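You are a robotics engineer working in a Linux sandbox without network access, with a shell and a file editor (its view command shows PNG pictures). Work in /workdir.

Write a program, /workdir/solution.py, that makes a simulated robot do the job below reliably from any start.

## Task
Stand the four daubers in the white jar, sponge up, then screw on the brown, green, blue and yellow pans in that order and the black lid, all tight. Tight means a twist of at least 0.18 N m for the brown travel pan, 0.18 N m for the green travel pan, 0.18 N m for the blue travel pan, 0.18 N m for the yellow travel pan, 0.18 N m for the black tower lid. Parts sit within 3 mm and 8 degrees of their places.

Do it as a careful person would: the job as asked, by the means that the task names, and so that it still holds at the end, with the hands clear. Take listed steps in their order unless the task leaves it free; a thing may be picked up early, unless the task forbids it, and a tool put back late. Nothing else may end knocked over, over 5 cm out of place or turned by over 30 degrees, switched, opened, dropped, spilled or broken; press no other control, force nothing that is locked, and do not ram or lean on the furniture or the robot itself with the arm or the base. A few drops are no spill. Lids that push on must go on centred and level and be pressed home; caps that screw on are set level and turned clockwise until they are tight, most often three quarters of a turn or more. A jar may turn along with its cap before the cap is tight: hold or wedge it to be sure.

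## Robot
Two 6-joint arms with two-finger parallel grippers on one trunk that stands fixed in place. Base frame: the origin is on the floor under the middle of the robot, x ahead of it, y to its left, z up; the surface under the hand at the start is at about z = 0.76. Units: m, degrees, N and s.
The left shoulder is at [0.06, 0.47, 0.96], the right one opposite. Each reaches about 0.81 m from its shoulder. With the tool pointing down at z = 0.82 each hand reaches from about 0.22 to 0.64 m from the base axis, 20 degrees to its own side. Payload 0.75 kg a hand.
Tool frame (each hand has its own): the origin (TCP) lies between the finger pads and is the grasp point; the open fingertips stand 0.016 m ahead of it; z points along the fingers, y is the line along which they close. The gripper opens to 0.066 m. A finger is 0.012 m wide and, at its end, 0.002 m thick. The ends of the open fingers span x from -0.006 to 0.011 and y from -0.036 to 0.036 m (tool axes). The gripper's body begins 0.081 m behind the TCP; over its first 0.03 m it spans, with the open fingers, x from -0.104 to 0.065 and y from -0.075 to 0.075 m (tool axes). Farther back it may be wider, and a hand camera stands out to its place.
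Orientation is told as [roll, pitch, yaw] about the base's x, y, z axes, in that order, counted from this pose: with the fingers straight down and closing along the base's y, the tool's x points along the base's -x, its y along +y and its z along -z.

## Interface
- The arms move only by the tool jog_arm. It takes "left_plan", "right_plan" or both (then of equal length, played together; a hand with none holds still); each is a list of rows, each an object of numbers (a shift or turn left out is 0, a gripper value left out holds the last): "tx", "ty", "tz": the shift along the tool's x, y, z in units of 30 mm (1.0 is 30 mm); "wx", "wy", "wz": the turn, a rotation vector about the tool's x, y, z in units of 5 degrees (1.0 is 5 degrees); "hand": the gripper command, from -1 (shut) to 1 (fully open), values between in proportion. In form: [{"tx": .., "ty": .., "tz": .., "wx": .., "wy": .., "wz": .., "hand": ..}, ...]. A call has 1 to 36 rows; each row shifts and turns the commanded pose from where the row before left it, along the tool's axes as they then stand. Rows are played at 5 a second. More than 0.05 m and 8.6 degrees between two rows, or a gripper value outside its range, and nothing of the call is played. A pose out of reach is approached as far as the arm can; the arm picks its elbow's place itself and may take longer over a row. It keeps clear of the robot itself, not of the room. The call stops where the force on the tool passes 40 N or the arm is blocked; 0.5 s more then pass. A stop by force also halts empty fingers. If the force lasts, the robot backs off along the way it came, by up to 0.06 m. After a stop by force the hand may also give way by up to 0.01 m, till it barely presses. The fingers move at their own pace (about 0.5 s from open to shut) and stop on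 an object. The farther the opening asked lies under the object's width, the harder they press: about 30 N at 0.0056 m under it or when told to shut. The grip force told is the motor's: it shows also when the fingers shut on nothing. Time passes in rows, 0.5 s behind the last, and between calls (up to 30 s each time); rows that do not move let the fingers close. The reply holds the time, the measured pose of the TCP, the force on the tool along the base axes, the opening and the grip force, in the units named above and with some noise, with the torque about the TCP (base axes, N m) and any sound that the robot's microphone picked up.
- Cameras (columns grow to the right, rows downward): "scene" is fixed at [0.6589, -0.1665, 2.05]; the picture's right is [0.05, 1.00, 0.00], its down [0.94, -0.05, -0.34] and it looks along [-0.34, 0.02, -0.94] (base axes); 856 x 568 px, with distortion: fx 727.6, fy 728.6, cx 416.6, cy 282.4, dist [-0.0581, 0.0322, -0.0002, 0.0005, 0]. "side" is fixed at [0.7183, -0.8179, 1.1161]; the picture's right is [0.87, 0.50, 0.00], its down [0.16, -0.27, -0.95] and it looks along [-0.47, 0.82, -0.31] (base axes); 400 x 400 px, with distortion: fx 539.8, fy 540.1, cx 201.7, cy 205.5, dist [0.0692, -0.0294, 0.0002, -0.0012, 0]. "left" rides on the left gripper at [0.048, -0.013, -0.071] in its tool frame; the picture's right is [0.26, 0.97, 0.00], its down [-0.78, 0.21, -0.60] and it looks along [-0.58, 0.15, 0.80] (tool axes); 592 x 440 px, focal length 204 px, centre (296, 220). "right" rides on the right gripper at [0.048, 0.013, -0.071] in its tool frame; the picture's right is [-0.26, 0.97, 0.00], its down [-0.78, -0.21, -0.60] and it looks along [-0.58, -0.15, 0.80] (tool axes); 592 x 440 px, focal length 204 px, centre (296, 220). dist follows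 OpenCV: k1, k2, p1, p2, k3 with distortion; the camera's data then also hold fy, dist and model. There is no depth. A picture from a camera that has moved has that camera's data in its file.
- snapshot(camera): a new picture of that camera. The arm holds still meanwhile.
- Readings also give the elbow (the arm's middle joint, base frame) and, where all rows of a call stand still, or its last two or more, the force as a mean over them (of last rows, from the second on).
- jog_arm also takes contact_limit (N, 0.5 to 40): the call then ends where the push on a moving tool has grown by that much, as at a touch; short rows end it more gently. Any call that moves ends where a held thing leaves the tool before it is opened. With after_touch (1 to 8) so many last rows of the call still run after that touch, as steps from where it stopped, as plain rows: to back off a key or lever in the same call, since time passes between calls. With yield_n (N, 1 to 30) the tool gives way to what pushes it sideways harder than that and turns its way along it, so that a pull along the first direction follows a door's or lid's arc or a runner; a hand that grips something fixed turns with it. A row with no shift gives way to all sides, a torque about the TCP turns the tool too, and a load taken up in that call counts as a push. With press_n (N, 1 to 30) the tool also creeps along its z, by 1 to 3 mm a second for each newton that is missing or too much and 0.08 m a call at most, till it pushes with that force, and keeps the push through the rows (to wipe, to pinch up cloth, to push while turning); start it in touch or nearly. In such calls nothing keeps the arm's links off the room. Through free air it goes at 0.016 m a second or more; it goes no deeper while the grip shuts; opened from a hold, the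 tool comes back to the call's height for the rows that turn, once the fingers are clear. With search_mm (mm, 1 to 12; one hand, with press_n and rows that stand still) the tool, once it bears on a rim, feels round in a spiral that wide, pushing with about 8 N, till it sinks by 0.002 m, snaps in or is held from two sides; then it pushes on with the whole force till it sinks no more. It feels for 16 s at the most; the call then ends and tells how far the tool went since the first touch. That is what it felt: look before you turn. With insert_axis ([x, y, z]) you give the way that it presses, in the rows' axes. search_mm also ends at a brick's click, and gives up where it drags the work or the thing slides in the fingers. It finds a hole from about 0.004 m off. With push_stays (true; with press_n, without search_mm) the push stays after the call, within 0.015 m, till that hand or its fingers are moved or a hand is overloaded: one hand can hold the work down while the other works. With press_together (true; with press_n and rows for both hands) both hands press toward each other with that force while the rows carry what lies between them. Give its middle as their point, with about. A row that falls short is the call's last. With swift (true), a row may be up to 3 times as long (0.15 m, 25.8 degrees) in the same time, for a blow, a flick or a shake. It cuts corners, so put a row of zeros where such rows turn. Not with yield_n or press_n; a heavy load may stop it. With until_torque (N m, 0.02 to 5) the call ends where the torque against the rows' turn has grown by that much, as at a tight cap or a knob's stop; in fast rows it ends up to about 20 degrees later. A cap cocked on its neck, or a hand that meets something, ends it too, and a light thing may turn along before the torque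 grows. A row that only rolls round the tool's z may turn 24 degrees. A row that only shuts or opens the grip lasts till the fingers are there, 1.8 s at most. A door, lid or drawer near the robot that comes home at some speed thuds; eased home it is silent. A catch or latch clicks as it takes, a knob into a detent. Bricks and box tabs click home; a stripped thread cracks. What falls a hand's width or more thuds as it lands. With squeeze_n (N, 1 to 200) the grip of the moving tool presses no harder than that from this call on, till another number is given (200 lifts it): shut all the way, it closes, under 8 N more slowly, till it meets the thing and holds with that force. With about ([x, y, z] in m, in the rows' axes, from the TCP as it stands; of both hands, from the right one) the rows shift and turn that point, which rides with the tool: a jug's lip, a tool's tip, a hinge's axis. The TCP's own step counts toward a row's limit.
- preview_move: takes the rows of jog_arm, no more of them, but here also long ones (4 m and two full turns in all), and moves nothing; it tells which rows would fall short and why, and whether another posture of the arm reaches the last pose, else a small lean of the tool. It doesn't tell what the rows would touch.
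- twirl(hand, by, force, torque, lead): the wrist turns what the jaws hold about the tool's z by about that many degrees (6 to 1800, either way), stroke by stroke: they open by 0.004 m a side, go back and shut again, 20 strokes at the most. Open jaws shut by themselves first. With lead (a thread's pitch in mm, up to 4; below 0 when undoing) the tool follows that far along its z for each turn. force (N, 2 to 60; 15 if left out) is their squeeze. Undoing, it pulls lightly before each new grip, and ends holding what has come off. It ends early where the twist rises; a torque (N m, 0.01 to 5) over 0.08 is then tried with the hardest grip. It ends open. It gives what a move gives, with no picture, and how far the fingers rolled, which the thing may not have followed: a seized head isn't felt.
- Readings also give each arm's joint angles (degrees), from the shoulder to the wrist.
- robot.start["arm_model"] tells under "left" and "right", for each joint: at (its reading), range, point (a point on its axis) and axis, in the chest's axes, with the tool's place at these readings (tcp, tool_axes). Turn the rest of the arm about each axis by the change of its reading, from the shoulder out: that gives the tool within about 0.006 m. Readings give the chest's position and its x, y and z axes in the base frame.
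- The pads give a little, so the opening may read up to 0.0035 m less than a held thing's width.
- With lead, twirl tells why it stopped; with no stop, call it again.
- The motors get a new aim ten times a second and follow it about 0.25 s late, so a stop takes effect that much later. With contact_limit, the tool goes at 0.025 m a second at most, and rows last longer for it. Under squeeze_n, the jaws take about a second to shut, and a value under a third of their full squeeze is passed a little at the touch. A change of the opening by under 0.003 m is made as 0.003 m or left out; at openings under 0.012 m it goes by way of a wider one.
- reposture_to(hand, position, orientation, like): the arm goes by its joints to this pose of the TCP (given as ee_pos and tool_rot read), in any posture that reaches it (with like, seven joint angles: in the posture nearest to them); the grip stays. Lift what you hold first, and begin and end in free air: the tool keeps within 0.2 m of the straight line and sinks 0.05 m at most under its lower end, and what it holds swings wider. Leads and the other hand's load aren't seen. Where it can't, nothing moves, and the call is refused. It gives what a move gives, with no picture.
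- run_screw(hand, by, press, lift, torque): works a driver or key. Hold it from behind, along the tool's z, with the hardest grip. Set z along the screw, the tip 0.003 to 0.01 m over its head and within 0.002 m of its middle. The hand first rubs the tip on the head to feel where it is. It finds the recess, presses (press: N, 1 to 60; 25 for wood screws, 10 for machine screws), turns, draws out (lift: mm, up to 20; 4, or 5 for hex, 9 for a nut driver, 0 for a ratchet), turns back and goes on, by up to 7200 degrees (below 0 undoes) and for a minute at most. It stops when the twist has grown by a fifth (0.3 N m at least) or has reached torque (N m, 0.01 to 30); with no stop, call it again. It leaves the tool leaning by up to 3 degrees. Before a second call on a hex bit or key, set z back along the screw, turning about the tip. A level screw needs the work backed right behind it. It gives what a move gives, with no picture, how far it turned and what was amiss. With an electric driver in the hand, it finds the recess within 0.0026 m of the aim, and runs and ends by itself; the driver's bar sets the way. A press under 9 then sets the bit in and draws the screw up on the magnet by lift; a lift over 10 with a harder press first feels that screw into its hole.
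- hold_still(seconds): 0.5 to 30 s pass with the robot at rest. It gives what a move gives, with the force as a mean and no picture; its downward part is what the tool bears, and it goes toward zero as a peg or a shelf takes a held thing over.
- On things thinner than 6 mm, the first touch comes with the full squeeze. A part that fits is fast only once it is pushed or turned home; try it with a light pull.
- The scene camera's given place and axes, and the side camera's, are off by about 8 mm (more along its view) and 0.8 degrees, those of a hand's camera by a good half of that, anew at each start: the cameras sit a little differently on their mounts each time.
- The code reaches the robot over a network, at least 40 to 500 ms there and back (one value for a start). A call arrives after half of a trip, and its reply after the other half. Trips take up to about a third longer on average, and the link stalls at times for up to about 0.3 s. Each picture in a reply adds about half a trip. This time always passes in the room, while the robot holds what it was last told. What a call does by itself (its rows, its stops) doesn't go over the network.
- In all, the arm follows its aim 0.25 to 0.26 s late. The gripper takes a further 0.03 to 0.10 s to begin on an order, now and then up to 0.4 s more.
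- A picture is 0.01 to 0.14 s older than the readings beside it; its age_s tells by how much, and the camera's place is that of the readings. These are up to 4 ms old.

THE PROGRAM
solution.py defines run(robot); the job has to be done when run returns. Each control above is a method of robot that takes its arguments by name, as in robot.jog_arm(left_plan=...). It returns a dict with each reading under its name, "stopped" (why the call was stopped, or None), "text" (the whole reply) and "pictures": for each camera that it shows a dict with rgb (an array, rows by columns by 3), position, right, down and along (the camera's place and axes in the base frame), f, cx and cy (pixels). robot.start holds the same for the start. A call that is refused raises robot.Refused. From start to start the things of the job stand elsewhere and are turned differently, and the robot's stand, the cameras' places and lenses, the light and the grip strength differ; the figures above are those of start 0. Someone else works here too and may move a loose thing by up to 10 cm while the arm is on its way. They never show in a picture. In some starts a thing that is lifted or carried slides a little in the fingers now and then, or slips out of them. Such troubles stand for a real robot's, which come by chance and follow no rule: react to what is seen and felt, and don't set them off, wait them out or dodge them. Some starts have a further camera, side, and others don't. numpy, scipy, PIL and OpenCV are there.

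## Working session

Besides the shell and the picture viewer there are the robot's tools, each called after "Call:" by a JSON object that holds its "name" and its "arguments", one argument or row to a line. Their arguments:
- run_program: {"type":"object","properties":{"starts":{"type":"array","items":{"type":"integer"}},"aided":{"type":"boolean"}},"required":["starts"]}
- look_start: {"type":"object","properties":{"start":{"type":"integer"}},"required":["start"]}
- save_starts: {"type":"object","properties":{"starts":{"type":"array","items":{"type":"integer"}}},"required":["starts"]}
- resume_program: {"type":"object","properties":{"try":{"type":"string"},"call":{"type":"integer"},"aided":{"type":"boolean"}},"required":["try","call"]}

Start 0 reads:
t: 0.0
left_ee_pos: [0.2754, 0.0904, 1.0614]
left_tool_rot: [1.1, 0.7, -0.2]
left_contact_force: [-0.7, -0.4, 0.8]
left_moment: [0.0, 0.03, 0.02]
left_gripper_width: 0.0659
left_gripper_force: 0.1
left_joint angles: [60.4, 16.6, 0.0, 67.6, 0.1, 97.2, 60.1]
left_elbow: [0.1309, 0.3461, 1.231]
right_ee_pos: [0.3247, -0.1377, 1.0378]
right_tool_rot: [-0.8, 0.9, 0.3]
right_contact_force: [-0.9, 0.2, -0.1]
right_moment: [-0.02, 0.07, -0.05]
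right_gripper_width: 0.0659
right_gripper_force: 0.0
right_joint angles: [51.4, 13.7, 0.0, 76.2, 0.2, 91.2, 51.0]
right_elbow: [0.14, -0.369, 1.237]
chest position: [-0.0, -0.0002, 0.96]
chest axes: [[1.0, -0.0002, 0.0], [0.0002, 1.0, 0.0], [0.0, 0.0, 1.0]]
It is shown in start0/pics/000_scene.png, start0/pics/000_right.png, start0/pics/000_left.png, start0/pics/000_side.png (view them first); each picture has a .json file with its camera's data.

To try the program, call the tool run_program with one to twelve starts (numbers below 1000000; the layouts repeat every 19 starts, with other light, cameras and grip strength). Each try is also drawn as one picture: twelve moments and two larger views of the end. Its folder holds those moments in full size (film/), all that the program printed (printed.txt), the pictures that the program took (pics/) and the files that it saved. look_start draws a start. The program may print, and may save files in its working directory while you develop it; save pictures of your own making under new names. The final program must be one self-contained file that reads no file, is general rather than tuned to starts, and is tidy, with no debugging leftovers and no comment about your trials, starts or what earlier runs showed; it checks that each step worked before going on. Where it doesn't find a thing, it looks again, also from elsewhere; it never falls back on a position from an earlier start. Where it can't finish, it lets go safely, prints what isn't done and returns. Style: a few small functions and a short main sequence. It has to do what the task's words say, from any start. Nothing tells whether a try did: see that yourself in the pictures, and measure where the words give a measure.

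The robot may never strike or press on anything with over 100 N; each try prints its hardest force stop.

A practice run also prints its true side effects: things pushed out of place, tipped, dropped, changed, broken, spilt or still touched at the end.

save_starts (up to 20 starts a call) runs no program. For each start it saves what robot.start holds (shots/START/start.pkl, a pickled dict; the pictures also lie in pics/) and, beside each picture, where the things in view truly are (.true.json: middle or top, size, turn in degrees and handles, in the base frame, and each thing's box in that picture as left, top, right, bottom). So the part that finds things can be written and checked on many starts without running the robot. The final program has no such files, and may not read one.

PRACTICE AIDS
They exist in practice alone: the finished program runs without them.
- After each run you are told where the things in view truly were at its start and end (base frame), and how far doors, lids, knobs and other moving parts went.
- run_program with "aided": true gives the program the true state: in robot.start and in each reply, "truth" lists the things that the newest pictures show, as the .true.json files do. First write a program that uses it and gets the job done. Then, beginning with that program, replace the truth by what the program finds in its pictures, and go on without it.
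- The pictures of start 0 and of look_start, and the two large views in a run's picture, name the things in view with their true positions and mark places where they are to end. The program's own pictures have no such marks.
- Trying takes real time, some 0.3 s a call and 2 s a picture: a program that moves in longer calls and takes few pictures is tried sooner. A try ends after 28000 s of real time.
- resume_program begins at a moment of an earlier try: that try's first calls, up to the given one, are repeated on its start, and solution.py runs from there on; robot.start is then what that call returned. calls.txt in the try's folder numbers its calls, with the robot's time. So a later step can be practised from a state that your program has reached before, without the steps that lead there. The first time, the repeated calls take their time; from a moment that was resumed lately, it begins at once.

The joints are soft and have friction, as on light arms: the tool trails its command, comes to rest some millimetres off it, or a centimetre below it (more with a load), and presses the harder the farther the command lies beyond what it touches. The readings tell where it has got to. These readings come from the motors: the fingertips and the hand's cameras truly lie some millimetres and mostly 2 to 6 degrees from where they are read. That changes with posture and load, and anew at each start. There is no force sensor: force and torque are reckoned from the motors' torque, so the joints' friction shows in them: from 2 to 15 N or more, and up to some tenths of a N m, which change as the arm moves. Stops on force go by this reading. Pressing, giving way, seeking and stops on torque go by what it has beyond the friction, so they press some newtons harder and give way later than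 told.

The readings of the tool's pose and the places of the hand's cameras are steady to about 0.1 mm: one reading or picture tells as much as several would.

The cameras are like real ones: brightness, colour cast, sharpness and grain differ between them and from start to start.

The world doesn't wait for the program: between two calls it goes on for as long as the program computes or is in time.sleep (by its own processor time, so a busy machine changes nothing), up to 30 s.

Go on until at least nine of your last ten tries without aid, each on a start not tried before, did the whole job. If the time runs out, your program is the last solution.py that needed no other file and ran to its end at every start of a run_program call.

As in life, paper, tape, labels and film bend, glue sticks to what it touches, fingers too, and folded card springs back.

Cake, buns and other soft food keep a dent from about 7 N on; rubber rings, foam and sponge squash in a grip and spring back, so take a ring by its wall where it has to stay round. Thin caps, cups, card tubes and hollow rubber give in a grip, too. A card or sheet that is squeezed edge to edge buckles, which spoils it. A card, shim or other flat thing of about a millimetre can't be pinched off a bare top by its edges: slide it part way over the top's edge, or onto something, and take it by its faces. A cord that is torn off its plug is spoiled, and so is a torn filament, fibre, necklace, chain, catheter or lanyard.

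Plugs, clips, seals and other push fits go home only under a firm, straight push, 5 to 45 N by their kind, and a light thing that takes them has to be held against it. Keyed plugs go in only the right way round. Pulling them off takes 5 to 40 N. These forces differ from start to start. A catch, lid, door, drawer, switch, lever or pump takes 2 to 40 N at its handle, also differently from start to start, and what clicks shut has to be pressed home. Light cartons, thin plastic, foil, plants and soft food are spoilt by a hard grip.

```bash
cd /workdir; ls -laR . | head -50; nproc; free -g; python3 -c "import numpy, scipy, cv2, PIL; print(numpy.__version__, scipy.__version__, cv2.__version__, PIL.__version__)"; python3 --version
```

```text
.:
total 16
drwxr-xr-x  4 agent agent 4096 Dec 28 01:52 .
drwxr-xr-x 22 root  root  4096 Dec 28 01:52 ..
drwxr-xr-x  2 agent agent 4096 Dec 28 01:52 pics
drwxr-xr-x  3 agent agent 4096 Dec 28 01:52 start0

./pics:
total 8
drwxr-xr-x 2 agent agent 4096 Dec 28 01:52 .
drwxr-xr-x 4 agent agent 4096 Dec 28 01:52 ..

./start0:
total 12
drwxr-xr-x 3 agent agent 4096 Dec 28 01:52 .
drwxr-xr-x 4 agent agent 4096 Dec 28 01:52 ..
drwxr-xr-x 2 agent agent 4096 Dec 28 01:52 pics

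./start0/pics:
total 1680
drwxr-xr-x 2 agent agent   4096 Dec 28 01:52 .
drwxr-xr-x 3 agent agent   4096 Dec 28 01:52 ..
-rw-r--r-- 1 agent agent    196 Jan  1  1970 000_left.json
-rw-r--r-- 1 agent agent 392565 Jan  1  1970 000_left.png
-rw-r--r-- 1 agent agent    201 Jan  1  1970 000_right.json
-rw-r--r-- 1 agent agent 351703 Jan  1  1970 000_right.png
-rw-r--r-- 1 agent agent    275 Jan  1  1970 000_scene.json
-rw-r--r-- 1 agent agent 704983 Jan  1  1970 000_scene.png
-rw-r--r-- 1 agent agent    276 Jan  1  1970 000_side.json
-rw-r--r-- 1 agent agent 238734 Jan  1  1970 000_side.png
2
               total        used        free      shared  buff/cache   available
Mem:               3           0           3           0           0           3
Swap:              0           0           0
2.3.5 1.16.1 4.12.0 12.3.0
Python 3.13.15
```

View /workdir/start0/pics/000_scene.png

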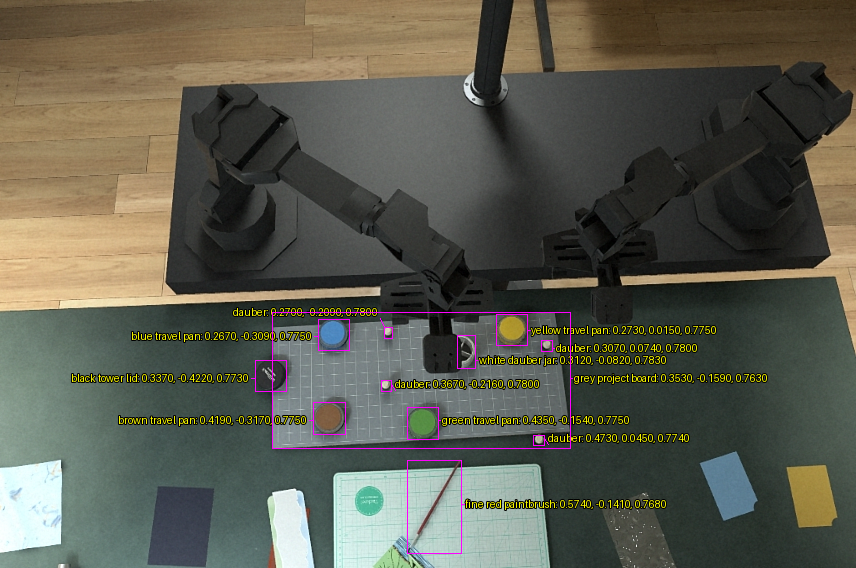

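View /workdir/start0/pics/000_right.png

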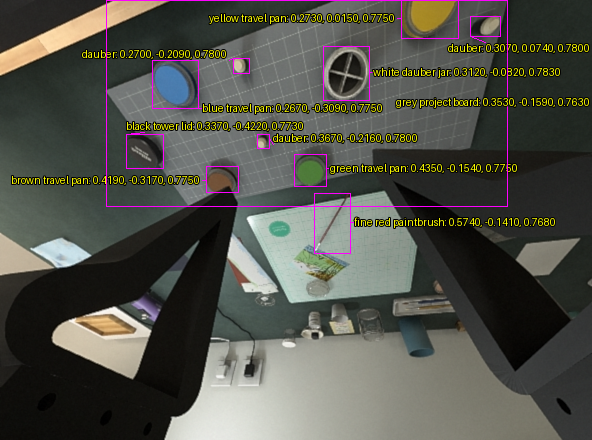

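View /workdir/start0/pics/000_left.png

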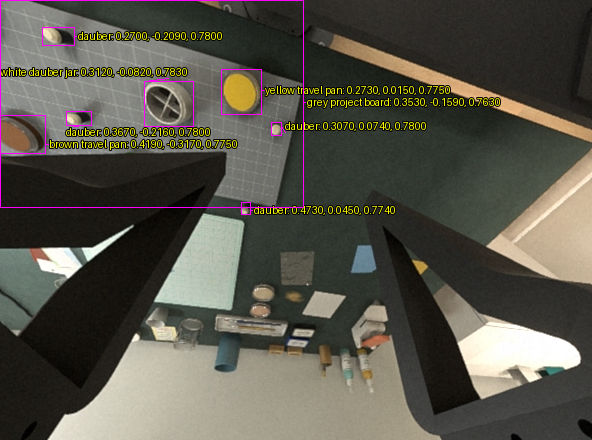

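View /workdir/start0/pics/000_side.png

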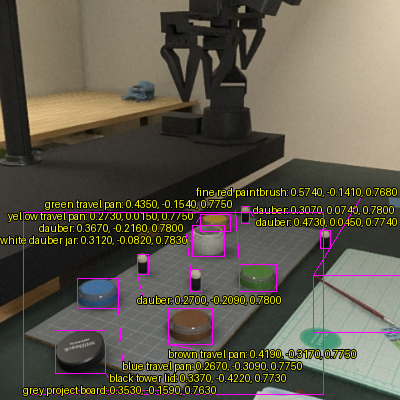

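Call:
{"name": "save_starts", "arguments": {
  "starts": [0,1,2,3,4,5,6,7,8,9,10,11,12,13,14,15,16,17,18]
}}

```text
shots/0: start.pkl, pics/000_scene.true.json, pics/000_right.true.json, pics/000_left.true.json, pics/000_side.true.json
shots/1: start.pkl, pics/000_scene.true.json, pics/000_right.true.json, pics/000_left.true.json, pics/000_side.true.json
shots/2: start.pkl, pics/000_scene.true.json, pics/000_right.true.json, pics/000_left.true.json, pics/000_side.true.json
shots/3: start.pkl, pics/000_scene.true.json, pics/000_right.true.json, pics/000_left.true.json, pics/000_side.true.json
shots/4: start.pkl, pics/000_scene.true.json, pics/000_right.true.json, pics/000_left.true.json, pics/000_side.true.json
shots/5: start.pkl, pics/000_scene.true.json, pics/000_right.true.json, pics/000_left.true.json, pics/000_side.true.json
shots/6: start.pkl, pics/000_scene.true.json, pics/000_right.true.json, pics/000_left.true.json, pics/000_side.true.json
shots/7: start.pkl, pics/000_scene.true.json, pics/000_right.true.json, pics/000_left.true.json, pics/000_side.true.json
shots/8: start.pkl, pics/000_scene.true.json, pics/000_right.true.json, pics/000_left.true.json, pics/000_side.true.json
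shots/9: start.pkl, pics/000_scene.true.json, pics/000_right.true.json, pics/000_left.true.json, pics/000_side.true.json
shots/10: start.pkl, pics/000_scene.true.json, pics/000_right.true.json, pics/000_left.true.json, pics/000_side.true.json
shots/11: start.pkl, pics/000_scene.true.json, pics/000_right.true.json, pics/000_left.true.json, pics/000_side.true.json
shots/12: start.pkl, pics/000_scene.true.json, pics/000_right.true.json, pics/000_left.true.json, pics/000_side.true.json
shots/13: start.pkl, pics/000_scene.true.json, pics/000_right.true.json, pics/000_left.true.json, pics/000_side.true.json
shots/14: start.pkl, pics/000_scene.true.json, pics/000_right.true.json, pics/000_left.true.json, pics/000_side.true.json
shots/15: start.pkl, pics/000_scene.true.json, pics/000_right.true.json, pics/000_left.true.json, pics/000_side.true.json
shots/16: start.pkl, pics/000_scene.true.json, pics/000_right.true.json, pics/000_left.true.json, pics/000_side.true.json
shots/17: start.pkl, pics/000_scene.true.json, pics/000_right.true.json, pics/000_left.true.json, pics/000_side.true.json
shots/18: start.pkl, pics/000_scene.true.json, pics/000_right.true.json, pics/000_left.true.json, pics/000_side.true.json
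```

```bash
cd /workdir; cat start0/pics/*.json; echo; ls -R shots | head -40
```

```text
{"position": [0.2284, 0.0763, 1.133], "right": [-0.2523, 0.9674, 0.0227], "down": [0.7839, 0.1907, 0.591], "along": [0.5674, 0.1669, -0.8064], "f": 203.9, "cx": 296.0, "cy": 220.0, "age_s": 0.038}{"position": [0.2771, -0.1241, 1.1096], "right": [0.2501, 0.9681, -0.0171], "down": [0.7861, -0.1927, 0.5872], "along": [0.5652, -0.1604, -0.8093], "f": 203.9, "cx": 296.0, "cy": 220.0, "age_s": 0.047}{"position": [0.6589, -0.1665, 2.05], "right": [0.0513, 0.9987, 0.0], "down": [0.9391, -0.0483, -0.3404], "along": [-0.3399, 0.0175, -0.9403], "f": 727.6, "cx": 416.6, "cy": 282.4, "fy": 728.6, "dist": [-0.0581, 0.0322, -0.0002, 0.0005, 0], "model": "radial", "age_s": 0.057}{"position": [0.7183, -0.8179, 1.1161], "right": [0.8665, 0.4991, 0.0], "down": [0.1553, -0.2696, -0.9504], "along": [-0.4743, 0.8235, -0.3111], "f": 539.8, "cx": 201.7, "cy": 205.5, "fy": 540.1, "dist": [0.0692, -0.0294, 0.0002, -0.0012, 0], "model": "radial", "age_s": 0.11}
shots:
0
1
10
11
12
13
14
15
16
17
18
2
3
4
5
6
7
8
9

shots/0:
pics
start.pkl

shots/0/pics:
000_left.json
000_left.png
000_left.true.json
000_right.json
000_right.png
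000_right.true.json
000_scene.json
000_scene.png
000_scene.true.json
000_side.json
000_side.png
000_side.true.json

shots/1:
```

```bash
cd /workdir; cat shots/0/pics/000_scene.true.json; echo; python3 -c "
import pickle
d=pickle.load(open('shots/0/start.pkl','rb'))
for k,v in d.items():
    if k=='pictures':
        for c,p in v.items(): print(c,{a:(b if a!='rgb' else b.shape) for a,b in p.items()})
    else: print(k,repr(v))
"
```

```text
{"time_s": 0.0, "things": [{"name": "white dauber jar", "centre": [0.312, -0.082, 0.783], "size": [0.055, 0.055, 0.034], "yaw": -116.0, "tilt": 0, "foot_top_z": [0.766, 0.8], "box": [457, 335, 475, 368]}, {"name": "dauber", "centre": [0.27, -0.209, 0.78], "size": [0.015, 0.015, 0.028], "yaw": -97.0, "tilt": 0, "foot_top_z": [0.766, 0.794], "box": [384, 327, 392, 338]}, {"name": "dauber", "centre": [0.473, 0.045, 0.774], "size": [0.015, 0.015, 0.028], "yaw": -143.0, "tilt": 0, "foot_top_z": [0.76, 0.788], "box": [533, 435, 544, 445]}, {"name": "dauber", "centre": [0.367, -0.216, 0.78], "size": [0.015, 0.015, 0.028], "yaw": -169.0, "tilt": 0, "foot_top_z": [0.766, 0.794], "box": [381, 380, 391, 391]}, {"name": "dauber", "centre": [0.307, 0.074, 0.78], "size": [0.015, 0.015, 0.028], "yaw": -167.0, "tilt": 0, "foot_top_z": [0.766, 0.794], "box": [541, 340, 552, 351]}, {"name": "brown travel pan", "centre": [0.419, -0.317, 0.775], "size": [0.055, 0.055, 0.019], "yaw": -124.0, "tilt": 0, "foot_top_z": [0.766, 0.785], "box": [313, 402, 345, 434]}, {"name": "green travel pan", "centre": [0.435, -0.154, 0.775], "size": [0.055, 0.055, 0.019], "yaw": -65.0, "tilt": 0, "foot_top_z": [0.766, 0.785], "box": [407, 407, 438, 439]}, {"name": "blue travel pan", "centre": [0.267, -0.309, 0.775], "size": [0.055, 0.055, 0.019], "yaw": -112.0, "tilt": 0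, "foot_top_z": [0.766, 0.785], "box": [318, 319, 349, 350]}, {"name": "yellow travel pan", "centre": [0.273, 0.015, 0.775], "size": [0.055, 0.055, 0.019], "yaw": 79.0, "tilt": 0, "foot_top_z": [0.766, 0.785], "box": [496, 314, 527, 345]}, {"name": "black tower lid", "centre": [0.337, -0.422, 0.773], "size": [0.055, 0.055, 0.014], "yaw": -137.0, "tilt": 12, "foot_top_z": [0.758, 0.788], "box": [255, 360, 286, 391]}, {"name": "grey project board", "centre": [0.353, -0.159, 0.763], "size": [0.52, 0.22, 0.006], "yaw": -89.0, "tilt": 0, "foot_top_z": [0.76, 0.766], "box": [272, 312, 570, 448]}, {"name": "fine red paintbrush", "centre": [0.574, -0.141, 0.768], "size": [0.178, 0.005, 0.005], "yaw": -33.0, "tilt": 1, "foot_top_z": [0.764, 0.772], "box": [407, 460, 461, 553]}]}
stopped None
text 't: 0.0\nleft_ee_pos: [0.2754, 0.0904, 1.0614]\nleft_tool_rot: [1.1, 0.7, -0.2]\nleft_contact_force: [-0.7, -0.4, 0.8]\nleft_moment: [0.0, 0.03, 0.02]\nleft_gripper_width: 0.0659\nleft_gripper_force: 0.1\nleft_joint angles: [60.4, 16.6, 0.0, 67.6, 0.1, 97.2, 60.1]\nleft_elbow: [0.1309, 0.3461, 1.231]\nright_ee_pos: [0.3247, -0.1377, 1.0378]\nright_tool_rot: [-0.8, 0.9, 0.3]\nright_contact_force: [-0.9, 0.2, -0.1]\nright_moment: [-0.02, 0.07, -0.05]\nright_gripper_width: 0.0659\nright_gripper_force: 0.0\nright_joint angles: [51.4, 13.7, 0.0, 76.2, 0.2, 91.2, 51.0]\nright_elbow: [0.14, -0.369, 1.237]\nchest position: [-0.0, -0.0002, 0.96]\nchest axes: [[1.0, -0.0002, 0.0], [0.0002, 1.0, 0.0], [0.0, 0.0, 1.0]]'
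t 0.0
left_ee_pos [0.2754, 0.0904, 1.0614]
left_tool_rot [1.1, 0.7, -0.2]
left_contact_force [-0.7, -0.4, 0.8]
left_moment [0.0, 0.03, 0.02]
left_gripper_width 0.0659
left_gripper_force 0.1
left_joint angles [60.4, 16.6, 0.0, 67.6, 0.1, 97.2, 60.1]
left_elbow [0.1309, 0.3461, 1.231]
right_ee_pos [0.3247, -0.1377, 1.0378]
right_tool_rot [-0.8, 0.9, 0.3]
right_contact_force [-0.9, 0.2, -0.1]
right_moment [-0.02, 0.07, -0.05]
right_gripper_width 0.0659
right_gripper_force 0.0
right_joint angles [51.4, 13.7, 0.0, 76.2, 0.2, 91.2, 51.0]
right_elbow [0.14, -0.369, 1.237]
chest position [-0.0, -0.0002, 0.96]
chest axes [[1.0, -0.0002, 0.0], [0.0002, 1.0, 0.0], [0.0, 0.0, 1.0]]
scene {'position': array([ 0.6589, -0.1665,  2.05  ]), 'right': array([0.0513, 0.9987, 0.    ]), 'down': array([ 0.9391, -0.0483, -0.3404]), 'along': array([-0.3399,  0.0175, -0.9403]), 'f': 727.6, 'cx': 416.6, 'cy': 282.4, 'fy': 728.6, 'dist': array([-0.0581,  0.0322, -0.0002,  0.0005,  0.    ]), 'model': 'radial', 'age_s': 0.057, 'rgb': (568, 856, 3)}
right {'position': array([ 0.2771, -0.1241,  1.1096]), 'right': array([ 0.2501,  0.9681, -0.0171]), 'down': array([ 0.7861, -0.1927,  0.5872]), 'along': array([ 0.5652, -0.1604, -0.8093]), 'f': 203.9, 'cx': 296.0, 'cy': 220.0, 'age_s': 0.047, 'rgb': (440, 592, 3)}
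left {'position': array([0.2284, 0.0763, 1.133 ]), 'right': array([-0.2523,  0.9674,  0.0227]), 'down': array([0.7839, 0.1907, 0.591 ]), 'along': array([ 0.5674,  0.1669, -0.8064]), 'f': 203.9, 'cx': 296.0, 'cy': 220.0, 'age_s': 0.038, 'rgb': (440, 592, 3)}
side {'position': array([ 0.7183, -0.8179,  1.1161]), 'right': array([0.8665, 0.4991, 0.    ]), 'down': array([ 0.1553, -0.2696, -0.9504]), 'along': array([-0.4743,  0.8235, -0.3111]), 'f': 539.8, 'cx': 201.7, 'cy': 205.5, 'fy': 540.1, 'dist': array([ 0.0692, -0.0294,  0.0002, -0.0012,  0.    ]), 'model': 'radial', 'age_s': 0.11, 'rgb': (400, 400, 3)}
arm_model {'left': {'at': [60.39, 16.56, 0.0, 67.6, 0.1, 97.18, 60.14], 'range': [[-175.0, 175.0], [-104.0, 70.0], [0.0, 0.0], [2.0, 178.0], [-175.0, 175.0], [-105.0, 126.0], [-175.0, 175.0]], 'point': [[0.06, 0.47, -0.048], [0.06, 0.47, 0.0], [0.06, 0.47, 0.0], [0.1304, 0.346, 0.2706], [0.2287, 0.1731, 0.291], [0.2779, 0.0866, 0.3012], [0.2765, 0.0886, 0.1965]], 'axis': [[0.0, 0.0, -1.0], [0.8694, 0.494, 0.0], [0.0, 0.0, 0.0], [0.8694, 0.494, 0.0], [-0.4915, 0.8649, -0.1019], [0.8695, 0.4939, -0.0018], [0.013, -0.0193, 0.9997]], 'slides': [False, False, False, False, False, False, False], 'tcp': [0.2753, 0.0904, 0.1015], 'tool_axes': [[-0.9999, 0.0037, 0.0123], [0.0039, 0.9998, 0.0193], [-0.0122, 0.0193, -0.9997]]}, 'right': {'at': [51.39, 13.73, 0.0, 76.23, 0.19, 91.24, 51.03], 'range': [[-175.0, 175.0], [-104.0, 70.0], [0.0, 0.0], [2.0, 178.0], [-175.0, 175.0], [-105.0, 126.0], [-175.0, 175.0]], 'point': [[0.06, -0.47, -0.048], [0.06, -0.47, 0.0], [0.06, -0.47, 0.0], [0.1405, -0.3692, 0.2773], [0.2654, -0.2129, 0.2774], [0.3278, -0.1347, 0.2775], [0.3261, -0.1362, 0.1728]], 'axis': [[0.0, 0.0, 1.0], [-0.7814, 0.6241, 0.0], [0.0, 0.0, 0.0], [-0.7814, 0.6241, 0.0], [0.6241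, 0.7814, 0.0006], [-0.7814, 0.6241, 0.0034], [-0.0157, -0.0143, -0.9998]], 'slides': [False, False, False, False, False, False, False], 'tcp': [0.3247, -0.1376, 0.0778], 'tool_axes': [[-0.9999, -0.0053, 0.015], [-0.0055, 0.9999, -0.0142], [-0.0149, -0.0143, -0.9998]]}}
```

```bash
cd /workdir; python3 -c "
import json,glob
for s in range(19):
    print('---',s, [x.split('/')[-1] for x in glob.glob(f'shots/{s}/pics/*.png')])
    seen=set()
    for c in ['scene','left','right','side']:
        try: d=json.load(open(f'shots/{s}/pics/000_{c}.true.json'))
        except: continue
        for t in (d if isinstance(d,list) else d['things']):
            t=dict(t); t.pop('box',None)
            k=json.dumps(t)
            if k not in seen: seen.add(k); print(c[:2],k)
" | head -120
```

```text
--- 0 ['000_scene.png', '000_left.png', '000_right.png', '000_side.png']
sc {"name": "white dauber jar", "centre": [0.312, -0.082, 0.783], "size": [0.055, 0.055, 0.034], "yaw": -116.0, "tilt": 0, "foot_top_z": [0.766, 0.8]}
sc {"name": "dauber", "centre": [0.27, -0.209, 0.78], "size": [0.015, 0.015, 0.028], "yaw": -97.0, "tilt": 0, "foot_top_z": [0.766, 0.794]}
sc {"name": "dauber", "centre": [0.473, 0.045, 0.774], "size": [0.015, 0.015, 0.028], "yaw": -143.0, "tilt": 0, "foot_top_z": [0.76, 0.788]}
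sc {"name": "dauber", "centre": [0.367, -0.216, 0.78], "size": [0.015, 0.015, 0.028], "yaw": -169.0, "tilt": 0, "foot_top_z": [0.766, 0.794]}
sc {"name": "dauber", "centre": [0.307, 0.074, 0.78], "size": [0.015, 0.015, 0.028], "yaw": -167.0, "tilt": 0, "foot_top_z": [0.766, 0.794]}
sc {"name": "brown travel pan", "centre": [0.419, -0.317, 0.775], "size": [0.055, 0.055, 0.019], "yaw": -124.0, "tilt": 0, "foot_top_z": [0.766, 0.785]}
sc {"name": "green travel pan", "centre": [0.435, -0.154, 0.775], "size": [0.055, 0.055, 0.019], "yaw": -65.0, "tilt": 0, "foot_top_z": [0.766, 0.785]}
sc {"name": "blue travel pan", "centre": [0.267, -0.309, 0.775], "size": [0.055, 0.055, 0.019], "yaw": -112.0, "tilt": 0, "foot_top_z": [0.766, 0.785]}
sc {"name": "yellow travel pan", "centre": [0.273, 0.015, 0.775], "size": [0.055, 0.055, 0.019], "yaw": 79.0, "tilt": 0, "foot_top_z": [0.766, 0.785]}
sc {"name": "black tower lid", "centre": [0.337, -0.422, 0.773], "size": [0.055, 0.055, 0.014], "yaw": -137.0, "tilt": 12, "foot_top_z": [0.758, 0.788]}
sc {"name": "grey project board", "centre": [0.353, -0.159, 0.763], "size": [0.52, 0.22, 0.006], "yaw": -89.0, "tilt": 0, "foot_top_z": [0.76, 0.766]}
sc {"name": "fine red paintbrush", "centre": [0.574, -0.141, 0.768], "size": [0.178, 0.005, 0.005], "yaw": -33.0, "tilt": 1, "foot_top_z": [0.764, 0.772]}
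--- 1 ['000_scene.png', '000_left.png', '000_right.png', '000_side.png']
sc {"name": "white dauber jar", "centre": [0.393, -0.112, 0.783], "size": [0.055, 0.055, 0.034], "yaw": 97.0, "tilt": 0, "foot_top_z": [0.766, 0.8]}
sc {"name": "dauber", "centre": [0.454, -0.057, 0.78], "size": [0.015, 0.015, 0.028], "yaw": 176.0, "tilt": 0, "foot_top_z": [0.766, 0.794]}
sc {"name": "dauber", "centre": [0.425, -0.22, 0.78], "size": [0.015, 0.015, 0.028], "yaw": 116.0, "tilt": 0, "foot_top_z": [0.766, 0.794]}
sc {"name": "dauber", "centre": [0.329, 0.005, 0.78], "size": [0.015, 0.015, 0.028], "yaw": -98.0, "tilt": 0, "foot_top_z": [0.766, 0.794]}
sc {"name": "dauber", "centre": [0.524, -0.056, 0.774], "size": [0.015, 0.015, 0.028], "yaw": -7.0, "tilt": 0, "foot_top_z": [0.76, 0.788]}
sc {"name": "brown travel pan", "centre": [0.302, -0.242, 0.775], "size": [0.055, 0.055, 0.019], "yaw": -2.0, "tilt": 0, "foot_top_z": [0.766, 0.785]}
sc {"name": "green travel pan", "centre": [0.355, 0.13, 0.775], "size": [0.055, 0.055, 0.019], "yaw": -60.0, "tilt": 0, "foot_top_z": [0.766, 0.785]}
sc {"name": "blue travel pan", "centre": [0.485, -0.145, 0.775], "size": [0.055, 0.055, 0.019], "yaw": 173.0, "tilt": 0, "foot_top_z": [0.766, 0.785]}
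sc {"name": "yellow travel pan", "centre": [0.469, 0.013, 0.775], "size": [0.055, 0.055, 0.019], "yaw": 14.0, "tilt": 0, "foot_top_z": [0.766, 0.785]}
sc {"name": "black tower lid", "centre": [0.421, -0.302, 0.773], "size": [0.055, 0.055, 0.014], "yaw": 116.0, "tilt": 0, "foot_top_z": [0.766, 0.78]}
sc {"name": "grey project board", "centre": [0.386, -0.09, 0.763], "size": [0.52, 0.22, 0.006], "yaw": -91.0, "tilt": 0, "foot_top_z": [0.76, 0.766]}
--- 2 ['000_scene.png', '000_left.png', '000_right.png', '000_side.png']
sc {"name": "white dauber jar", "centre": [0.299, 0.03, 0.783], "size": [0.055, 0.055, 0.034], "yaw": 17.0, "tilt": 0, "foot_top_z": [0.766, 0.8]}
sc {"name": "dauber", "centre": [0.363, -0.167, 0.78], "size": [0.015, 0.015, 0.028], "yaw": 167.0, "tilt": 0, "foot_top_z": [0.766, 0.794]}
sc {"name": "dauber", "centre": [0.376, 0.149, 0.78], "size": [0.015, 0.015, 0.028], "yaw": 80.0, "tilt": 0, "foot_top_z": [0.766, 0.794]}
sc {"name": "dauber", "centre": [0.478, -0.072, 0.774], "size": [0.015, 0.015, 0.028], "yaw": 89.0, "tilt": 0, "foot_top_z": [0.76, 0.788]}
sc {"name": "dauber", "centre": [0.368, -0.041, 0.78], "size": [0.015, 0.015, 0.028], "yaw": -136.0, "tilt": 0, "foot_top_z": [0.766, 0.794]}
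sc {"name": "brown travel pan", "centre": [0.441, -0.132, 0.775], "size": [0.055, 0.055, 0.019], "yaw": 122.0, "tilt": 0, "foot_top_z": [0.766, 0.785]}
sc {"name": "green travel pan", "centre": [0.311, 0.182, 0.775], "size": [0.055, 0.055, 0.019], "yaw": -24.0, "tilt": 0, "foot_top_z": [0.766, 0.785]}
sc {"name": "blue travel pan", "centre": [0.286, -0.152, 0.775], "size": [0.055, 0.055, 0.019], "yaw": 123.0, "tilt": 0, "foot_top_z": [0.766, 0.785]}
sc {"name": "yellow travel pan", "centre": [0.475, 0.179, 0.773], "size": [0.055, 0.055, 0.019], "yaw": 81.0, "tilt": 8, "foot_top_z": [0.759, 0.787]}
sc {"name": "black tower lid", "centre": [0.269, -0.235, 0.773], "size": [0.055, 0.055, 0.014], "yaw": -85.0, "tilt": 0, "foot_top_z": [0.766, 0.78]}
sc {"name": "grey project board", "centre": [0.348, 0.007, 0.763], "size": [0.52, 0.22, 0.006], "yaw": -90.0, "tilt": 0, "foot_top_z": [0.76, 0.766]}
sc {"name": "blue card offcut", "centre": [0.565, 0.47, 0.76], "size": [0.1, 0.07, 0.0], "yaw": 14.0, "tilt": 0, "foot_top_z": [0.76, 0.76]}
sc {"name": "empty cellophane sleeve", "centre": [0.642, 0.299, 0.76], "corners": [[0.715, 0.274, 0.762], [0.695, 0.356, 0.762], [0.569, 0.324, 0.76], [0.589, 0.242, 0.761]], "top_z": 0.762, "own_corners": [[0.569, 0.324, 0.76], [0.589, 0.242, 0.761], [0.715, 0.274, 0.762], [0.695, 0.356, 0.762]], "lies_open": 1.0}
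sc {"name": "fine red paintbrush", "centre": [0.574, -0.041, 0.768], "size": [0.178, 0.005, 0.005], "yaw": -33.0, "tilt": 1, "foot_top_z": [0.764, 0.772]}
sc {"name": "ochre pastel lid", "centre": [0.751, 0.227, 0.772], "size": [0.063, 0.061, 0.01], "yaw": -4.0, "tilt": 0, "foot_top_z": [0.767, 0.777]}
sc {"name": "ochre pastel pan", "centre": [0.751, 0.227, 0.767], "size": [0.061, 0.061, 0.013], "yaw": -4.0, "tilt": 0, "foot_top_z": [0.76, 0.773]}
--- 3 ['000_scene.png', '000_left.png', '000_right.png', '000_side.png']
sc {"name": "white dauber jar", "centre": [0.347, -0.073, 0.783], "size": [0.055, 0.055, 0.034], "yaw": -15.0, "tilt": 0, "foot_top_z": [0.766, 0.8]}
sc {"name": "dauber", "centre": [0.261, -0.1, 0.767], "size": [0.015, 0.015, 0.028], "yaw": 91.0, "tilt": 90, "foot_top_z": [0.758, 0.776]}
sc {"name": "dauber", "centre": [0.424, -0.096, 0.78], "size": [0.015, 0.015, 0.028], "yaw": -28.0, "tilt": 0, "foot_top_z": [0.766, 0.794]}
sc {"name": "dauber", "centre": [0.526, -0.156, 0.774], "size": [0.015, 0.015, 0.028], "yaw": -180.0, "tilt": 0, "foot_top_z": [0.76, 0.788]}
sc {"name": "dauber", "centre": [0.48, 0.039, 0.78], "size": [0.015, 0.015, 0.028], "yaw": 126.0, "tilt": 0, "foot_top_z": [0.766, 0.794]}
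sc {"name": "brown travel pan", "centre": [0.514, -0.238, 0.774], "size": [0.055, 0.055, 0.019], "yaw": 92.0, "tilt": 10, "foot_top_z": [0.76, 0.788]}
sc {"name": "green travel pan", "centre": [0.32, 0.146, 0.775], "size": [0.055, 0.055, 0.019], "yaw": -118.0, "tilt": 0, "foot_top_z": [0.766, 0.785]}
sc {"name": "blue travel pan", "centre": [0.395, -0.18, 0.775], "size": [0.055, 0.055, 0.019], "yaw": 89.0, "tilt": 0, "foot_top_z": [0.766, 0.785]}
sc {"name": "yellow travel pan", "centre": [0.498, 0.113, 0.775], "size": [0.055, 0.055, 0.019], "yaw": 0.0, "tilt": 0, "foot_top_z": [0.766, 0.785]}
sc {"name": "black tower lid", "centre": [0.438, -0.273, 0.773], "size": [0.055, 0.055, 0.014], "yaw": 71.0, "tilt": 0, "foot_top_z": [0.766, 0.78]}
sc {"name": "grey project board", "centre": [0.395, -0.033, 0.763], "size": [0.52, 0.22, 0.006], "yaw": -90.0, "tilt": 0, "foot_top_z": [0.76, 0.766]}
sc {"name": "fine red paintbrush", "centre": [0.624, -0.091, 0.768], "size": [0.178, 0.005, 0.005], "yaw": -33.0, "tilt": 1, "foot_top_z": [0.764, 0.772]}
--- 4 ['000_scene.png', '000_left.png', '000_right.png', '000_side.png']
sc {"name": "white dauber jar", "centre": [0.382, -0.124, 0.783], "size": [0.055, 0.055, 0.034], "yaw": 98.0, "tilt": 0, "foot_top_z": [0.766, 0.8]}
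sc {"name": "dauber", "centre": [0.445, 0.082, 0.78], "size": [0.015, 0.015, 0.028], "yaw": -33.0, "tilt": 0, "foot_top_z": [0.766, 0.794]}
sc {"name": "dauber", "centre": [0.457, -0.093, 0.78], "size": [0.015, 0.015, 0.028], "yaw": -25.0, "tilt": 0, "foot_top_z": [0.766, 0.794]}
sc {"name": "dauber", "centre": [0.414, 0.049, 0.78], "size": [0.015, 0.015, 0.028], "yaw": -175.0, "tilt": 0, "foot_top_z": [0.766, 0.794]}
sc {"name": "dauber", "centre": [0.373, 0.032, 0.78], "size": [0.015, 0.015, 0.028], "yaw": -20.0, "tilt": 0, "foot_top_z": [0.766, 0.794]}
sc {"name": "brown travel pan", "centre": [0.283, -0.35, 0.775], "size": [0.055, 0.055, 0.019], "yaw": 116.0, "tilt": 0, "foot_top_z": [0.766, 0.785]}
sc {"name": "green travel pan", "centre": [0.296, 0.0, 0.775], "size": [0.055, 0.055, 0.019], "yaw": -50.0, "tilt": 0, "foot_top_z": [0.766, 0.785]}
sc {"name": "blue travel pan", "centre": [0.257, -0.125, 0.775], "size": [0.055, 0.055, 0.019], "yaw": -92.0, "tilt": 0, "foot_top_z": [0.766, 0.785]}
sc {"name": "yellow travel pan", "centre": [0.297, 0.09, 0.775], "size": [0.055, 0.055, 0.019], "yaw": -171.0, "tilt": 0, "foot_top_z": [0.766, 0.785]}
sc {"name": "black tower lid", "centre": [0.442, -0.399, 0.771], "size": [0.055, 0.055, 0.014], "yaw": 167.0, "tilt": 8, "foot_top_z": [0.759, 0.783]}
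sc {"name": "grey project board", "centre": [0.352, -0.129, 0.763], "size": [0.52, 0.22, 0.006], "yaw": -85.0, "tilt": 0, "foot_top_z": [0.76, 0.766]}
sc {"name": "empty cellophane sleeve", "centre": [0.642, 0.199, 0.76], "corners": [[0.715, 0.173, 0.762], [0.695, 0.256, 0.762], [0.569, 0.224, 0.76], [0.589, 0.142, 0.761]], "top_z": 0.762, "own_corners": [[0.569, 0.224, 0.76], [0.589, 0.142, 0.761], [0.715, 0.173, 0.762], [0.695, 0.256, 0.762]], "lies_open": 1.0}
sc {"name": "fine red paintbrush", "centre": [0.574, -0.141, 0.768], "size": [0.178, 0.005, 0.005], "yaw": -33.0, "tilt": 1, "foot_top_z": [0.764, 0.772]}
sc {"name": "blue card offcut", "centre": [0.565, 0.37, 0.76], "size": [0.1, 0.07, 0.0], "yaw": 14.0, "tilt": 0, "foot_top_z": [0.76, 0.76]}
--- 5 ['000_scene.png', '000_left.png', '000_right.png', '000_side.png']
sc {"name": "white dauber jar", "centre": [0.314, -0.07, 0.783], "size": [0.055, 0.055, 0.034], "yaw": 158.0, "tilt": 0, "foot_top_z": [0.766, 0.8]}
sc {"name": "dauber", "centre": [0.338, -0.216, 0.78], "size": [0.015, 0.015, 0.028], "yaw": 93.0, "tilt": 0, "foot_top_z": [0.766, 0.794]}
sc {"name": "dauber", "centre": [0.421, 0.176, 0.78], "size": [0.015, 0.015, 0.028], "yaw": 102.0, "tilt": 0, "foot_top_z": [0.766, 0.794]}
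sc {"name": "dauber", "centre": [0.277, -0.269, 0.78], "size": [0.015, 0.015, 0.028], "yaw": 160.0, "tilt": 0, "foot_top_z": [0.766, 0.794]}
sc {"name": "dauber", "centre": [0.51, -0.248, 0.767], "size": [0.015, 0.015, 0.028], "yaw": 90.0, "tilt": 90, "foot_top_z": [0.758, 0.776]}
sc {"name": "brown travel pan", "centre": [0.471, -0.316, 0.775], "size": [0.055, 0.055, 0.019], "yaw": -121.0, "tilt": 11, "foot_top_z": [0.758, 0.791]}
sc {"name": "green travel pan", "centre": [0.437, -0.043, 0.775], "size": [0.055, 0.055, 0.019], "yaw": -31.0, "tilt": 0, "foot_top_z": [0.766, 0.785]}
sc {"name": "blue travel pan", "centre": [0.423, -0.182, 0.775], "size": [0.055, 0.055, 0.019], "yaw": -112.0, "tilt": 0, "foot_top_z": [0.766, 0.785]}
sc {"name": "yellow travel pan", "centre": [0.301, 0.112, 0.775], "size": [0.055, 0.055, 0.019], "yaw": -48.0, "tilt": 0, "foot_top_z": [0.766, 0.785]}
sc {"name": "black tower lid", "centre": [0.335, -0.311, 0.773], "size": [0.055, 0.055, 0.014], "yaw": 113.0, "tilt": 0, "foot_top_z": [0.766, 0.78]}
sc {"name": "grey project board", "centre": [0.386, -0.065, 0.763], "size": [0.52, 0.22, 0.006], "yaw": -92.0, "tilt": 0, "foot_top_z": [0.76, 0.766]}
--- 6 ['000_scene.png', '000_left.png', '000_right.png', '000_side.png']
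sc {"name": "white dauber jar", "centre": [0.381, -0.093, 0.783], "size": [0.055, 0.055, 0.034], "yaw": -44.0, "tilt": 0, "foot_top_z": [0.766, 0.8]}
sc {"name": "dauber", "centre": [0.222, -0.106, 0.767], "size": [0.015, 0.015, 0.028], "yaw": 95.0, "tilt": 90, "foot_top_z": [0.757, 0.778]}
sc {"name": "dauber", "centre": [0.341, 0.098, 0.78], "size": [0.015, 0.015, 0.028], "yaw": -112.0, "tilt": 0, "foot_top_z": [0.766, 0.794]}
sc {"name": "dauber", "centre": [0.426, 0.194, 0.78], "size": [0.015, 0.015, 0.028], "yaw": -17.0, "tilt": 0, "foot_top_z": [0.766, 0.794]}
sc {"name": "dauber", "centre": [0.426, 0.062, 0.78], "size": [0.015, 0.015, 0.028], "yaw": 127.0, "tilt": 0, "foot_top_z": [0.766, 0.794]}
sc {"name": "brown travel pan", "centre": [0.457, -0.272, 0.775], "size": [0.055, 0.055, 0.019], "yaw": -97.0, "tilt": 12, "foot_top_z": [0.758, 0.792]}
sc {"name": "green travel pan", "centre": [0.364, 0.162, 0.775], "size": [0.055, 0.055, 0.019], "yaw": 65.0, "tilt": 0, "foot_top_z": [0.766, 0.785]}
sc {"name": "blue travel pan", "centre": [0.464, -0.15, 0.775], "size": [0.055, 0.055, 0.019], "yaw": 81.0, "tilt": 0, "foot_top_z": [0.766, 0.785]}
sc {"name": "yellow travel pan", "centre": [0.27, -0.04, 0.775], "size": [0.055, 0.055, 0.019], "yaw": 58.0, "tilt": 0, "foot_top_z": [0.766, 0.785]}
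sc {"name": "black tower lid", "centre": [0.354, -0.305, 0.771], "size": [0.055, 0.055, 0.014], "yaw": 77.0, "tilt": 10, "foot_top_z": [0.759, 0.784]}
sc {"name": "grey project board", "centre": [0.352, -0.035, 0.763], "size": [0.52, 0.22, 0.006], "yaw": -89.0, "tilt": 0, "foot_top_z": [0.76, 0.766]}
sc {"name": "fine red paintbrush", "centre": [0.574, -0.041, 0.768], "size": [0.178, 0.005, 0.005], "yaw": -33.0, "tilt": 1, "foot_top_z": [0.764, 0.772]}
--- 7 ['000_scene.png', '000_left.png', '000_right.png', '000_side.png']
sc {"name": "white dauber jar", "centre": [0.402, 0.15, 0.783], "size": [0.055, 0.055, 0.034], "yaw": -173.0, "tilt": 0, "foot_top_z": [0.766, 0.8]}
sc {"name": "dauber", "centre": [0.456, 0.065, 0.78], "size": [0.015, 0.015, 0.028], "yaw": -125.0, "tilt": 0, "foot_top_z": [0.766, 0.794]}
sc {"name": "dauber", "centre": [0.53, -0.184, 0.774], "size": [0.015, 0.015, 0.028], "yaw": 93.0, "tilt": 0, "foot_top_z": [0.76, 0.788]}
sc {"name": "dauber", "centre": [0.322, -0.087, 0.78], "size": [0.015, 0.015, 0.028], "yaw": -45.0, "tilt": 0, "foot_top_z": [0.766, 0.794]}
sc {"name": "dauber", "centre": [0.432, -0.225, 0.78], "size": [0.015, 0.015, 0.028], "yaw": 149.0, "tilt": 0, "foot_top_z": [0.766, 0.794]}
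sc {"name": "brown travel pan", "centre": [0.379, -0.153, 0.775], "size": [0.055, 0.055, 0.019], "yaw": 5.0, "tilt": 0, "foot_top_z": [0.766, 0.785]}
sc {"name": "green travel pan", "centre": [0.444, -0.077, 0.775], "size": [0.055, 0.055, 0.019], "yaw": 61.0, "tilt": 0, "foot_top_z": [0.766, 0.785]}
sc {"name": "blue travel pan", "centre": [0.347, -0.276, 0.775], "size": [0.055, 0.055, 0.019], "yaw": 35.0, "tilt": 0, "foot_top_z": [0.766, 0.785]}
sc {"name": "yellow travel pan", "centre": [0.39, 0.065, 0.775], "size": [0.055, 0.055, 0.019], "yaw": 9.0, "tilt": 0, "foot_top_z": [0.766, 0.785]}
sc {"name": "black tower lid", "centre": [0.313, -0.365, 0.771], "size": [0.055, 0.055, 0.014], "yaw": -2.0, "tilt": 8, "foot_top_z": [0.76, 0.781]}
sc {"name": "grey project board", "centre": [0.394, -0.091, 0.763], "size": [0.52, 0.22, 0.006], "yaw": -92.0, "tilt": 0, "foot_top_z": [0.76, 0.766]}
sc {"name": "fine red paintbrush", "centre": [0.624, -0.091, 0.768], "size": [0.178, 0.005, 0.005], "yaw": -33.0, "tilt": 1, "foot_top_z": [0.764, 0.772]}
--- 8 ['000_scene.png', '000_left.png', '000_right.png', '000_side.png']
sc {"name": "white dauber jar", "centre": [0.373, 0.142, 0.783], "size": [0.055, 0.055, 0.034], "yaw": 55.0, "tilt": 0, "foot_top_z": [0.766, 0.8]}
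sc {"name": "dauber", "centre": [0.395, -0.073, 0.78], "size": [0.015, 0.015, 0.028], "yaw": -96.0, "tilt": 0, "foot_top_z": [0.766, 0.794]}
sc {"name": "dauber", "centre": [0.47, 0.002, 0.78], "size": [0.015, 0.015, 0.028], "yaw": -179.0, "tilt": 0, "foot_top_z": [0.766, 0.794]}
sc {"name": "dauber", "centre": [0.508, 0.011, 0.78], "size": [0.015, 0.015, 0.028], "yaw": 91.0, "tilt": 0, "foot_top_z": [0.766, 0.794]}
sc {"name": "dauber", "centre": [0.475, -0.056, 0.78], "size": [0.015, 0.015, 0.028], "yaw": -60.0, "tilt": 0, "foot_top_z": [0.766, 0.794]}
sc {"name": "brown travel pan", "centre": [0.506, -0.174, 0.775], "size": [0.055, 0.055, 0.019], "yaw": -16.0, "tilt": 0, "foot_top_z": [0.766, 0.785]}
sc {"name": "green travel pan", "centre": [0.333, -0.034, 0.775], "size": [0.055, 0.055, 0.019], "yaw": 120.0, "tilt": 0, "foot_top_z": [0.766, 0.785]}
sc {"name": "blue travel pan", "centre": [0.357, -0.143, 0.775], "size": [0.055, 0.055, 0.019], "yaw": 80.0, "tilt": 0, "foot_top_z": [0.766, 0.785]}
sc {"name": "yellow travel pan", "centre": [0.47, 0.139, 0.775], "size": [0.055, 0.055, 0.019], "yaw": -54.0, "tilt": 0, "foot_top_z": [0.766, 0.785]}
sc {"name": "black tower lid", "centre": [0.357, -0.242, 0.773], "size": [0.055, 0.055, 0.014], "yaw": -98.0, "tilt": 0, "foot_top_z": [0.766, 0.78]}
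sc {"name": "grey project board", "centre": [0.413, -0.02, 0.763], "size": [0.52, 0.22, 0.006], "yaw": -92.0, "tilt": 0, "foot_top_z": [0.76, 0.766]}Traceback (most recent call last):
  File "<string>", line 12, in <module>
    if k not in seen: seen.add(k); print(c[:2],k)
                                   ~~~~~^^^^^^^^^
BrokenPipeError: [Errno 32] Broken pipe
```

```bash
cd /workdir; cat > tr.py <<'E'
import json,glob,pickle,numpy as np
def truth(s):
    seen={}
    for c in ['scene','left','right','side']:
        try: d=json.load(open(f'shots/{s}/pics/000_{c}.true.json'))
        except: continue
        for t in d['things']:
            t=dict(t); t.pop('box',None)
            seen[json.dumps(t)]=t
    return list(seen.values())
def start(s): return pickle.load(open(f'shots/{s}/start.pkl','rb'))
E
python3 -c "
from tr import *
for s in range(19):
    T=truth(s); d=start(s)
    o=[]
    for t in T:
        n=t['name']
        k={'white dauber jar':'J','dauber':'d','brown travel pan':'Br','green travel pan':'G','blue travel pan':'Bl','yellow travel pan':'Y','black tower lid':'L','grey project board':'board'}.get(n)
        if k: o.append('%s(%d,%d,%d%s)'%(k,*[round(1000*x) for x in t['centre']], ' T%d'%t['tilt'] if t['tilt'] else ''))
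    print(s,'side' in d['pictures'],d['chest position'],d['pictures']['scene']['position'],' '.join(o))
"
```

```text
0 True [-0.0, -0.0002, 0.96] [ 0.6589 -0.1665  2.05  ] J(312,-82,783) d(270,-209,780) d(473,45,774) d(367,-216,780) d(307,74,780) Br(419,-317,775) G(435,-154,775) Bl(267,-309,775) Y(273,15,775) L(337,-422,773 T12) board(353,-159,763)
1 True [0.0, -0.0, 0.9601] [ 0.4702 -0.0963  1.716 ] J(393,-112,783) d(454,-57,780) d(425,-220,780) d(329,5,780) d(524,-56,774) Br(302,-242,775) G(355,130,775) Bl(485,-145,775) Y(469,13,775) L(421,-302,773) board(386,-90,763)
2 True [-0.0, -0.0, 0.9599] [0.0272 0.1733 1.6838] J(299,30,783) d(363,-167,780) d(376,149,780) d(478,-72,774) d(368,-41,780) Br(441,-132,775) G(311,182,775) Bl(286,-152,775) Y(475,179,773 T8) L(269,-235,773) board(348,7,763)
3 True [-0.0001, -0.0001, 0.9599] [ 0.4106 -0.2217  1.7158] J(347,-73,783) d(261,-100,767 T90) d(424,-96,780) d(526,-156,774) d(480,39,780) Br(514,-238,774 T10) G(320,146,775) Bl(395,-180,775) Y(498,113,775) L(438,-273,773) board(395,-33,763)
4 True [0.0002, 0.0001, 0.9601] [ 0.5521 -0.122   2.0906] J(382,-124,783) d(445,82,780) d(457,-93,780) d(414,49,780) d(373,32,780) Br(283,-350,775) G(296,0,775) Bl(257,-125,775) Y(297,90,775) L(442,-399,771 T8) board(352,-129,763)
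5 True [-0.0, 0.0001, 0.9599] [ 0.5631 -0.0146  1.7395] J(314,-70,783) d(338,-216,780) d(421,176,780) d(277,-269,780) d(510,-248,767 T90) Br(471,-316,775 T11) G(437,-43,775) Bl(423,-182,775) Y(301,112,775) L(335,-311,773) board(386,-65,763)
6 True [0.0002, 0.0, 0.9601] [ 0.5079 -0.0896  2.0613] J(381,-93,783) d(222,-106,767 T90) d(341,98,780) d(426,194,780) d(426,62,780) Br(457,-272,775 T12) G(364,162,775) Bl(464,-150,775) Y(270,-40,775) L(354,-305,771 T10) board(352,-35,763)
7 True [0.0001, -0.0, 0.9598] [ 0.5971 -0.0193  1.7208] J(402,150,783) d(456,65,780) d(530,-184,774) d(322,-87,780) d(432,-225,780) Br(379,-153,775) G(444,-77,775) Bl(347,-276,775) Y(390,65,775) L(313,-365,771 T8) board(394,-91,763)
8 True [0.0001, 0.0, 0.96] [0.5735 0.0933 2.046 ] J(373,142,783) d(395,-73,780) d(470,2,780) d(508,11,780) d(475,-56,780) Br(506,-174,775) G(333,-34,775) Bl(357,-143,775) Y(470,139,775) L(357,-242,773) board(413,-20,763)
9 True [0.0001, 0.0, 0.9601] [ 0.5973 -0.2193  1.6803] J(464,59,783) d(516,-108,780) d(385,-60,780) d(334,-184,780) d(409,204,780) Br(541,-199,775) G(411,-132,775) Bl(437,-244,775) Y(498,211,775) L(354,-247,773) board(442,-7,763)
10 True [-0.0002, 0.0, 0.9599] [-1.1000e-03 -1.9500e-01  1.6948e+00] J(457,-41,783) d(479,129,780) d(477,-190,780) d(378,-93,780) d(298,-161,780) Br(464,-276,775) G(293,88,775) Bl(298,-255,775) Y(472,74,775) L(375,-161,773) board(375,-43,763)
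11 True [-0.0, 0.0001, 0.96] [0.5861 0.127  1.6905] J(355,-37,783) d(452,60,780) d(357,168,780) d(412,-38,780) d(533,-186,780) Br(362,-301,773 T8) G(492,-31,775) Bl(521,-268,775) Y(465,118,775) L(374,-200,773) board(444,-27,763)
12 True [0.0001, -0.0001, 0.9598] [ 0.2145 -0.0761  1.7278] J(471,96,782 T12) d(348,94,780) d(285,-199,780) d(453,-279,780) d(326,-141,780) Br(464,-180,775) G(330,168,775) Bl(263,-315,774 T9) Y(288,32,775) L(456,9,773) board(355,-50,763)
13 True [0.0001, -0.0, 0.9601] [ 0.5443 -0.1137  1.752 ] J(405,100,783) d(504,-30,780) d(451,-175,780) d(342,-372,780) d(532,-222,780) Br(391,-135,775) G(498,115,775) Bl(552,-341,775 T12) Y(400,-20,775) L(537,-94,773) board(439,-126,763)
14 True [-0.0001, -0.0001, 0.9599] [0.5752 0.021  1.71  ] J(502,44,783) d(533,124,774) d(275,-82,767 T90) d(275,11,767 T90) d(322,-47,780) Br(457,-292,775) G(467,176,775) Bl(342,-150,775) Y(424,30,775) L(507,-82,773) board(405,-50,763)
15 True [0.0, 0.0001, 0.96] [ 0.582  -0.2585  2.0591] J(432,-101,783) d(326,-273,780) d(248,46,780) d(301,8,780) d(373,-98,780) Br(415,-253,775) G(370,-1,775) Bl(267,-264,775) Y(457,121,775) L(414,-350,773 T12) board(357,-89,763)
16 True [0.0001, -0.0001, 0.9601] [ 0.5909 -0.0474  1.6989] J(406,104,783) d(376,-108,780) d(399,-194,780) d(469,-91,780) d(323,166,780) Br(488,-205,775) G(333,90,775) Bl(305,-236,775) Y(497,164,775 T11) L(343,-50,773) board(388,-36,763)
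17 True [0.0001, 0.0001, 0.9599] [0.0836 0.1525 1.6693] J(415,-37,783) d(249,-109,780) d(267,-65,780) d(258,194,780) d(261,-25,780) Br(438,-140,775) G(315,181,775) Bl(239,-190,775) Y(432,141,775) L(284,-285,771 T10) board(341,-19,763)
18 True [0.0002, -0.0001, 0.9599] [-0.0647  0.1535  1.724 ] J(376,208,783) d(259,142,780) d(244,-73,780) d(391,144,780) d(257,-16,780) Br(461,-221,773 T8) G(309,129,775) Bl(300,-143,775) Y(449,127,774 T10) L(359,-53,773) board(332,-27,763)
```

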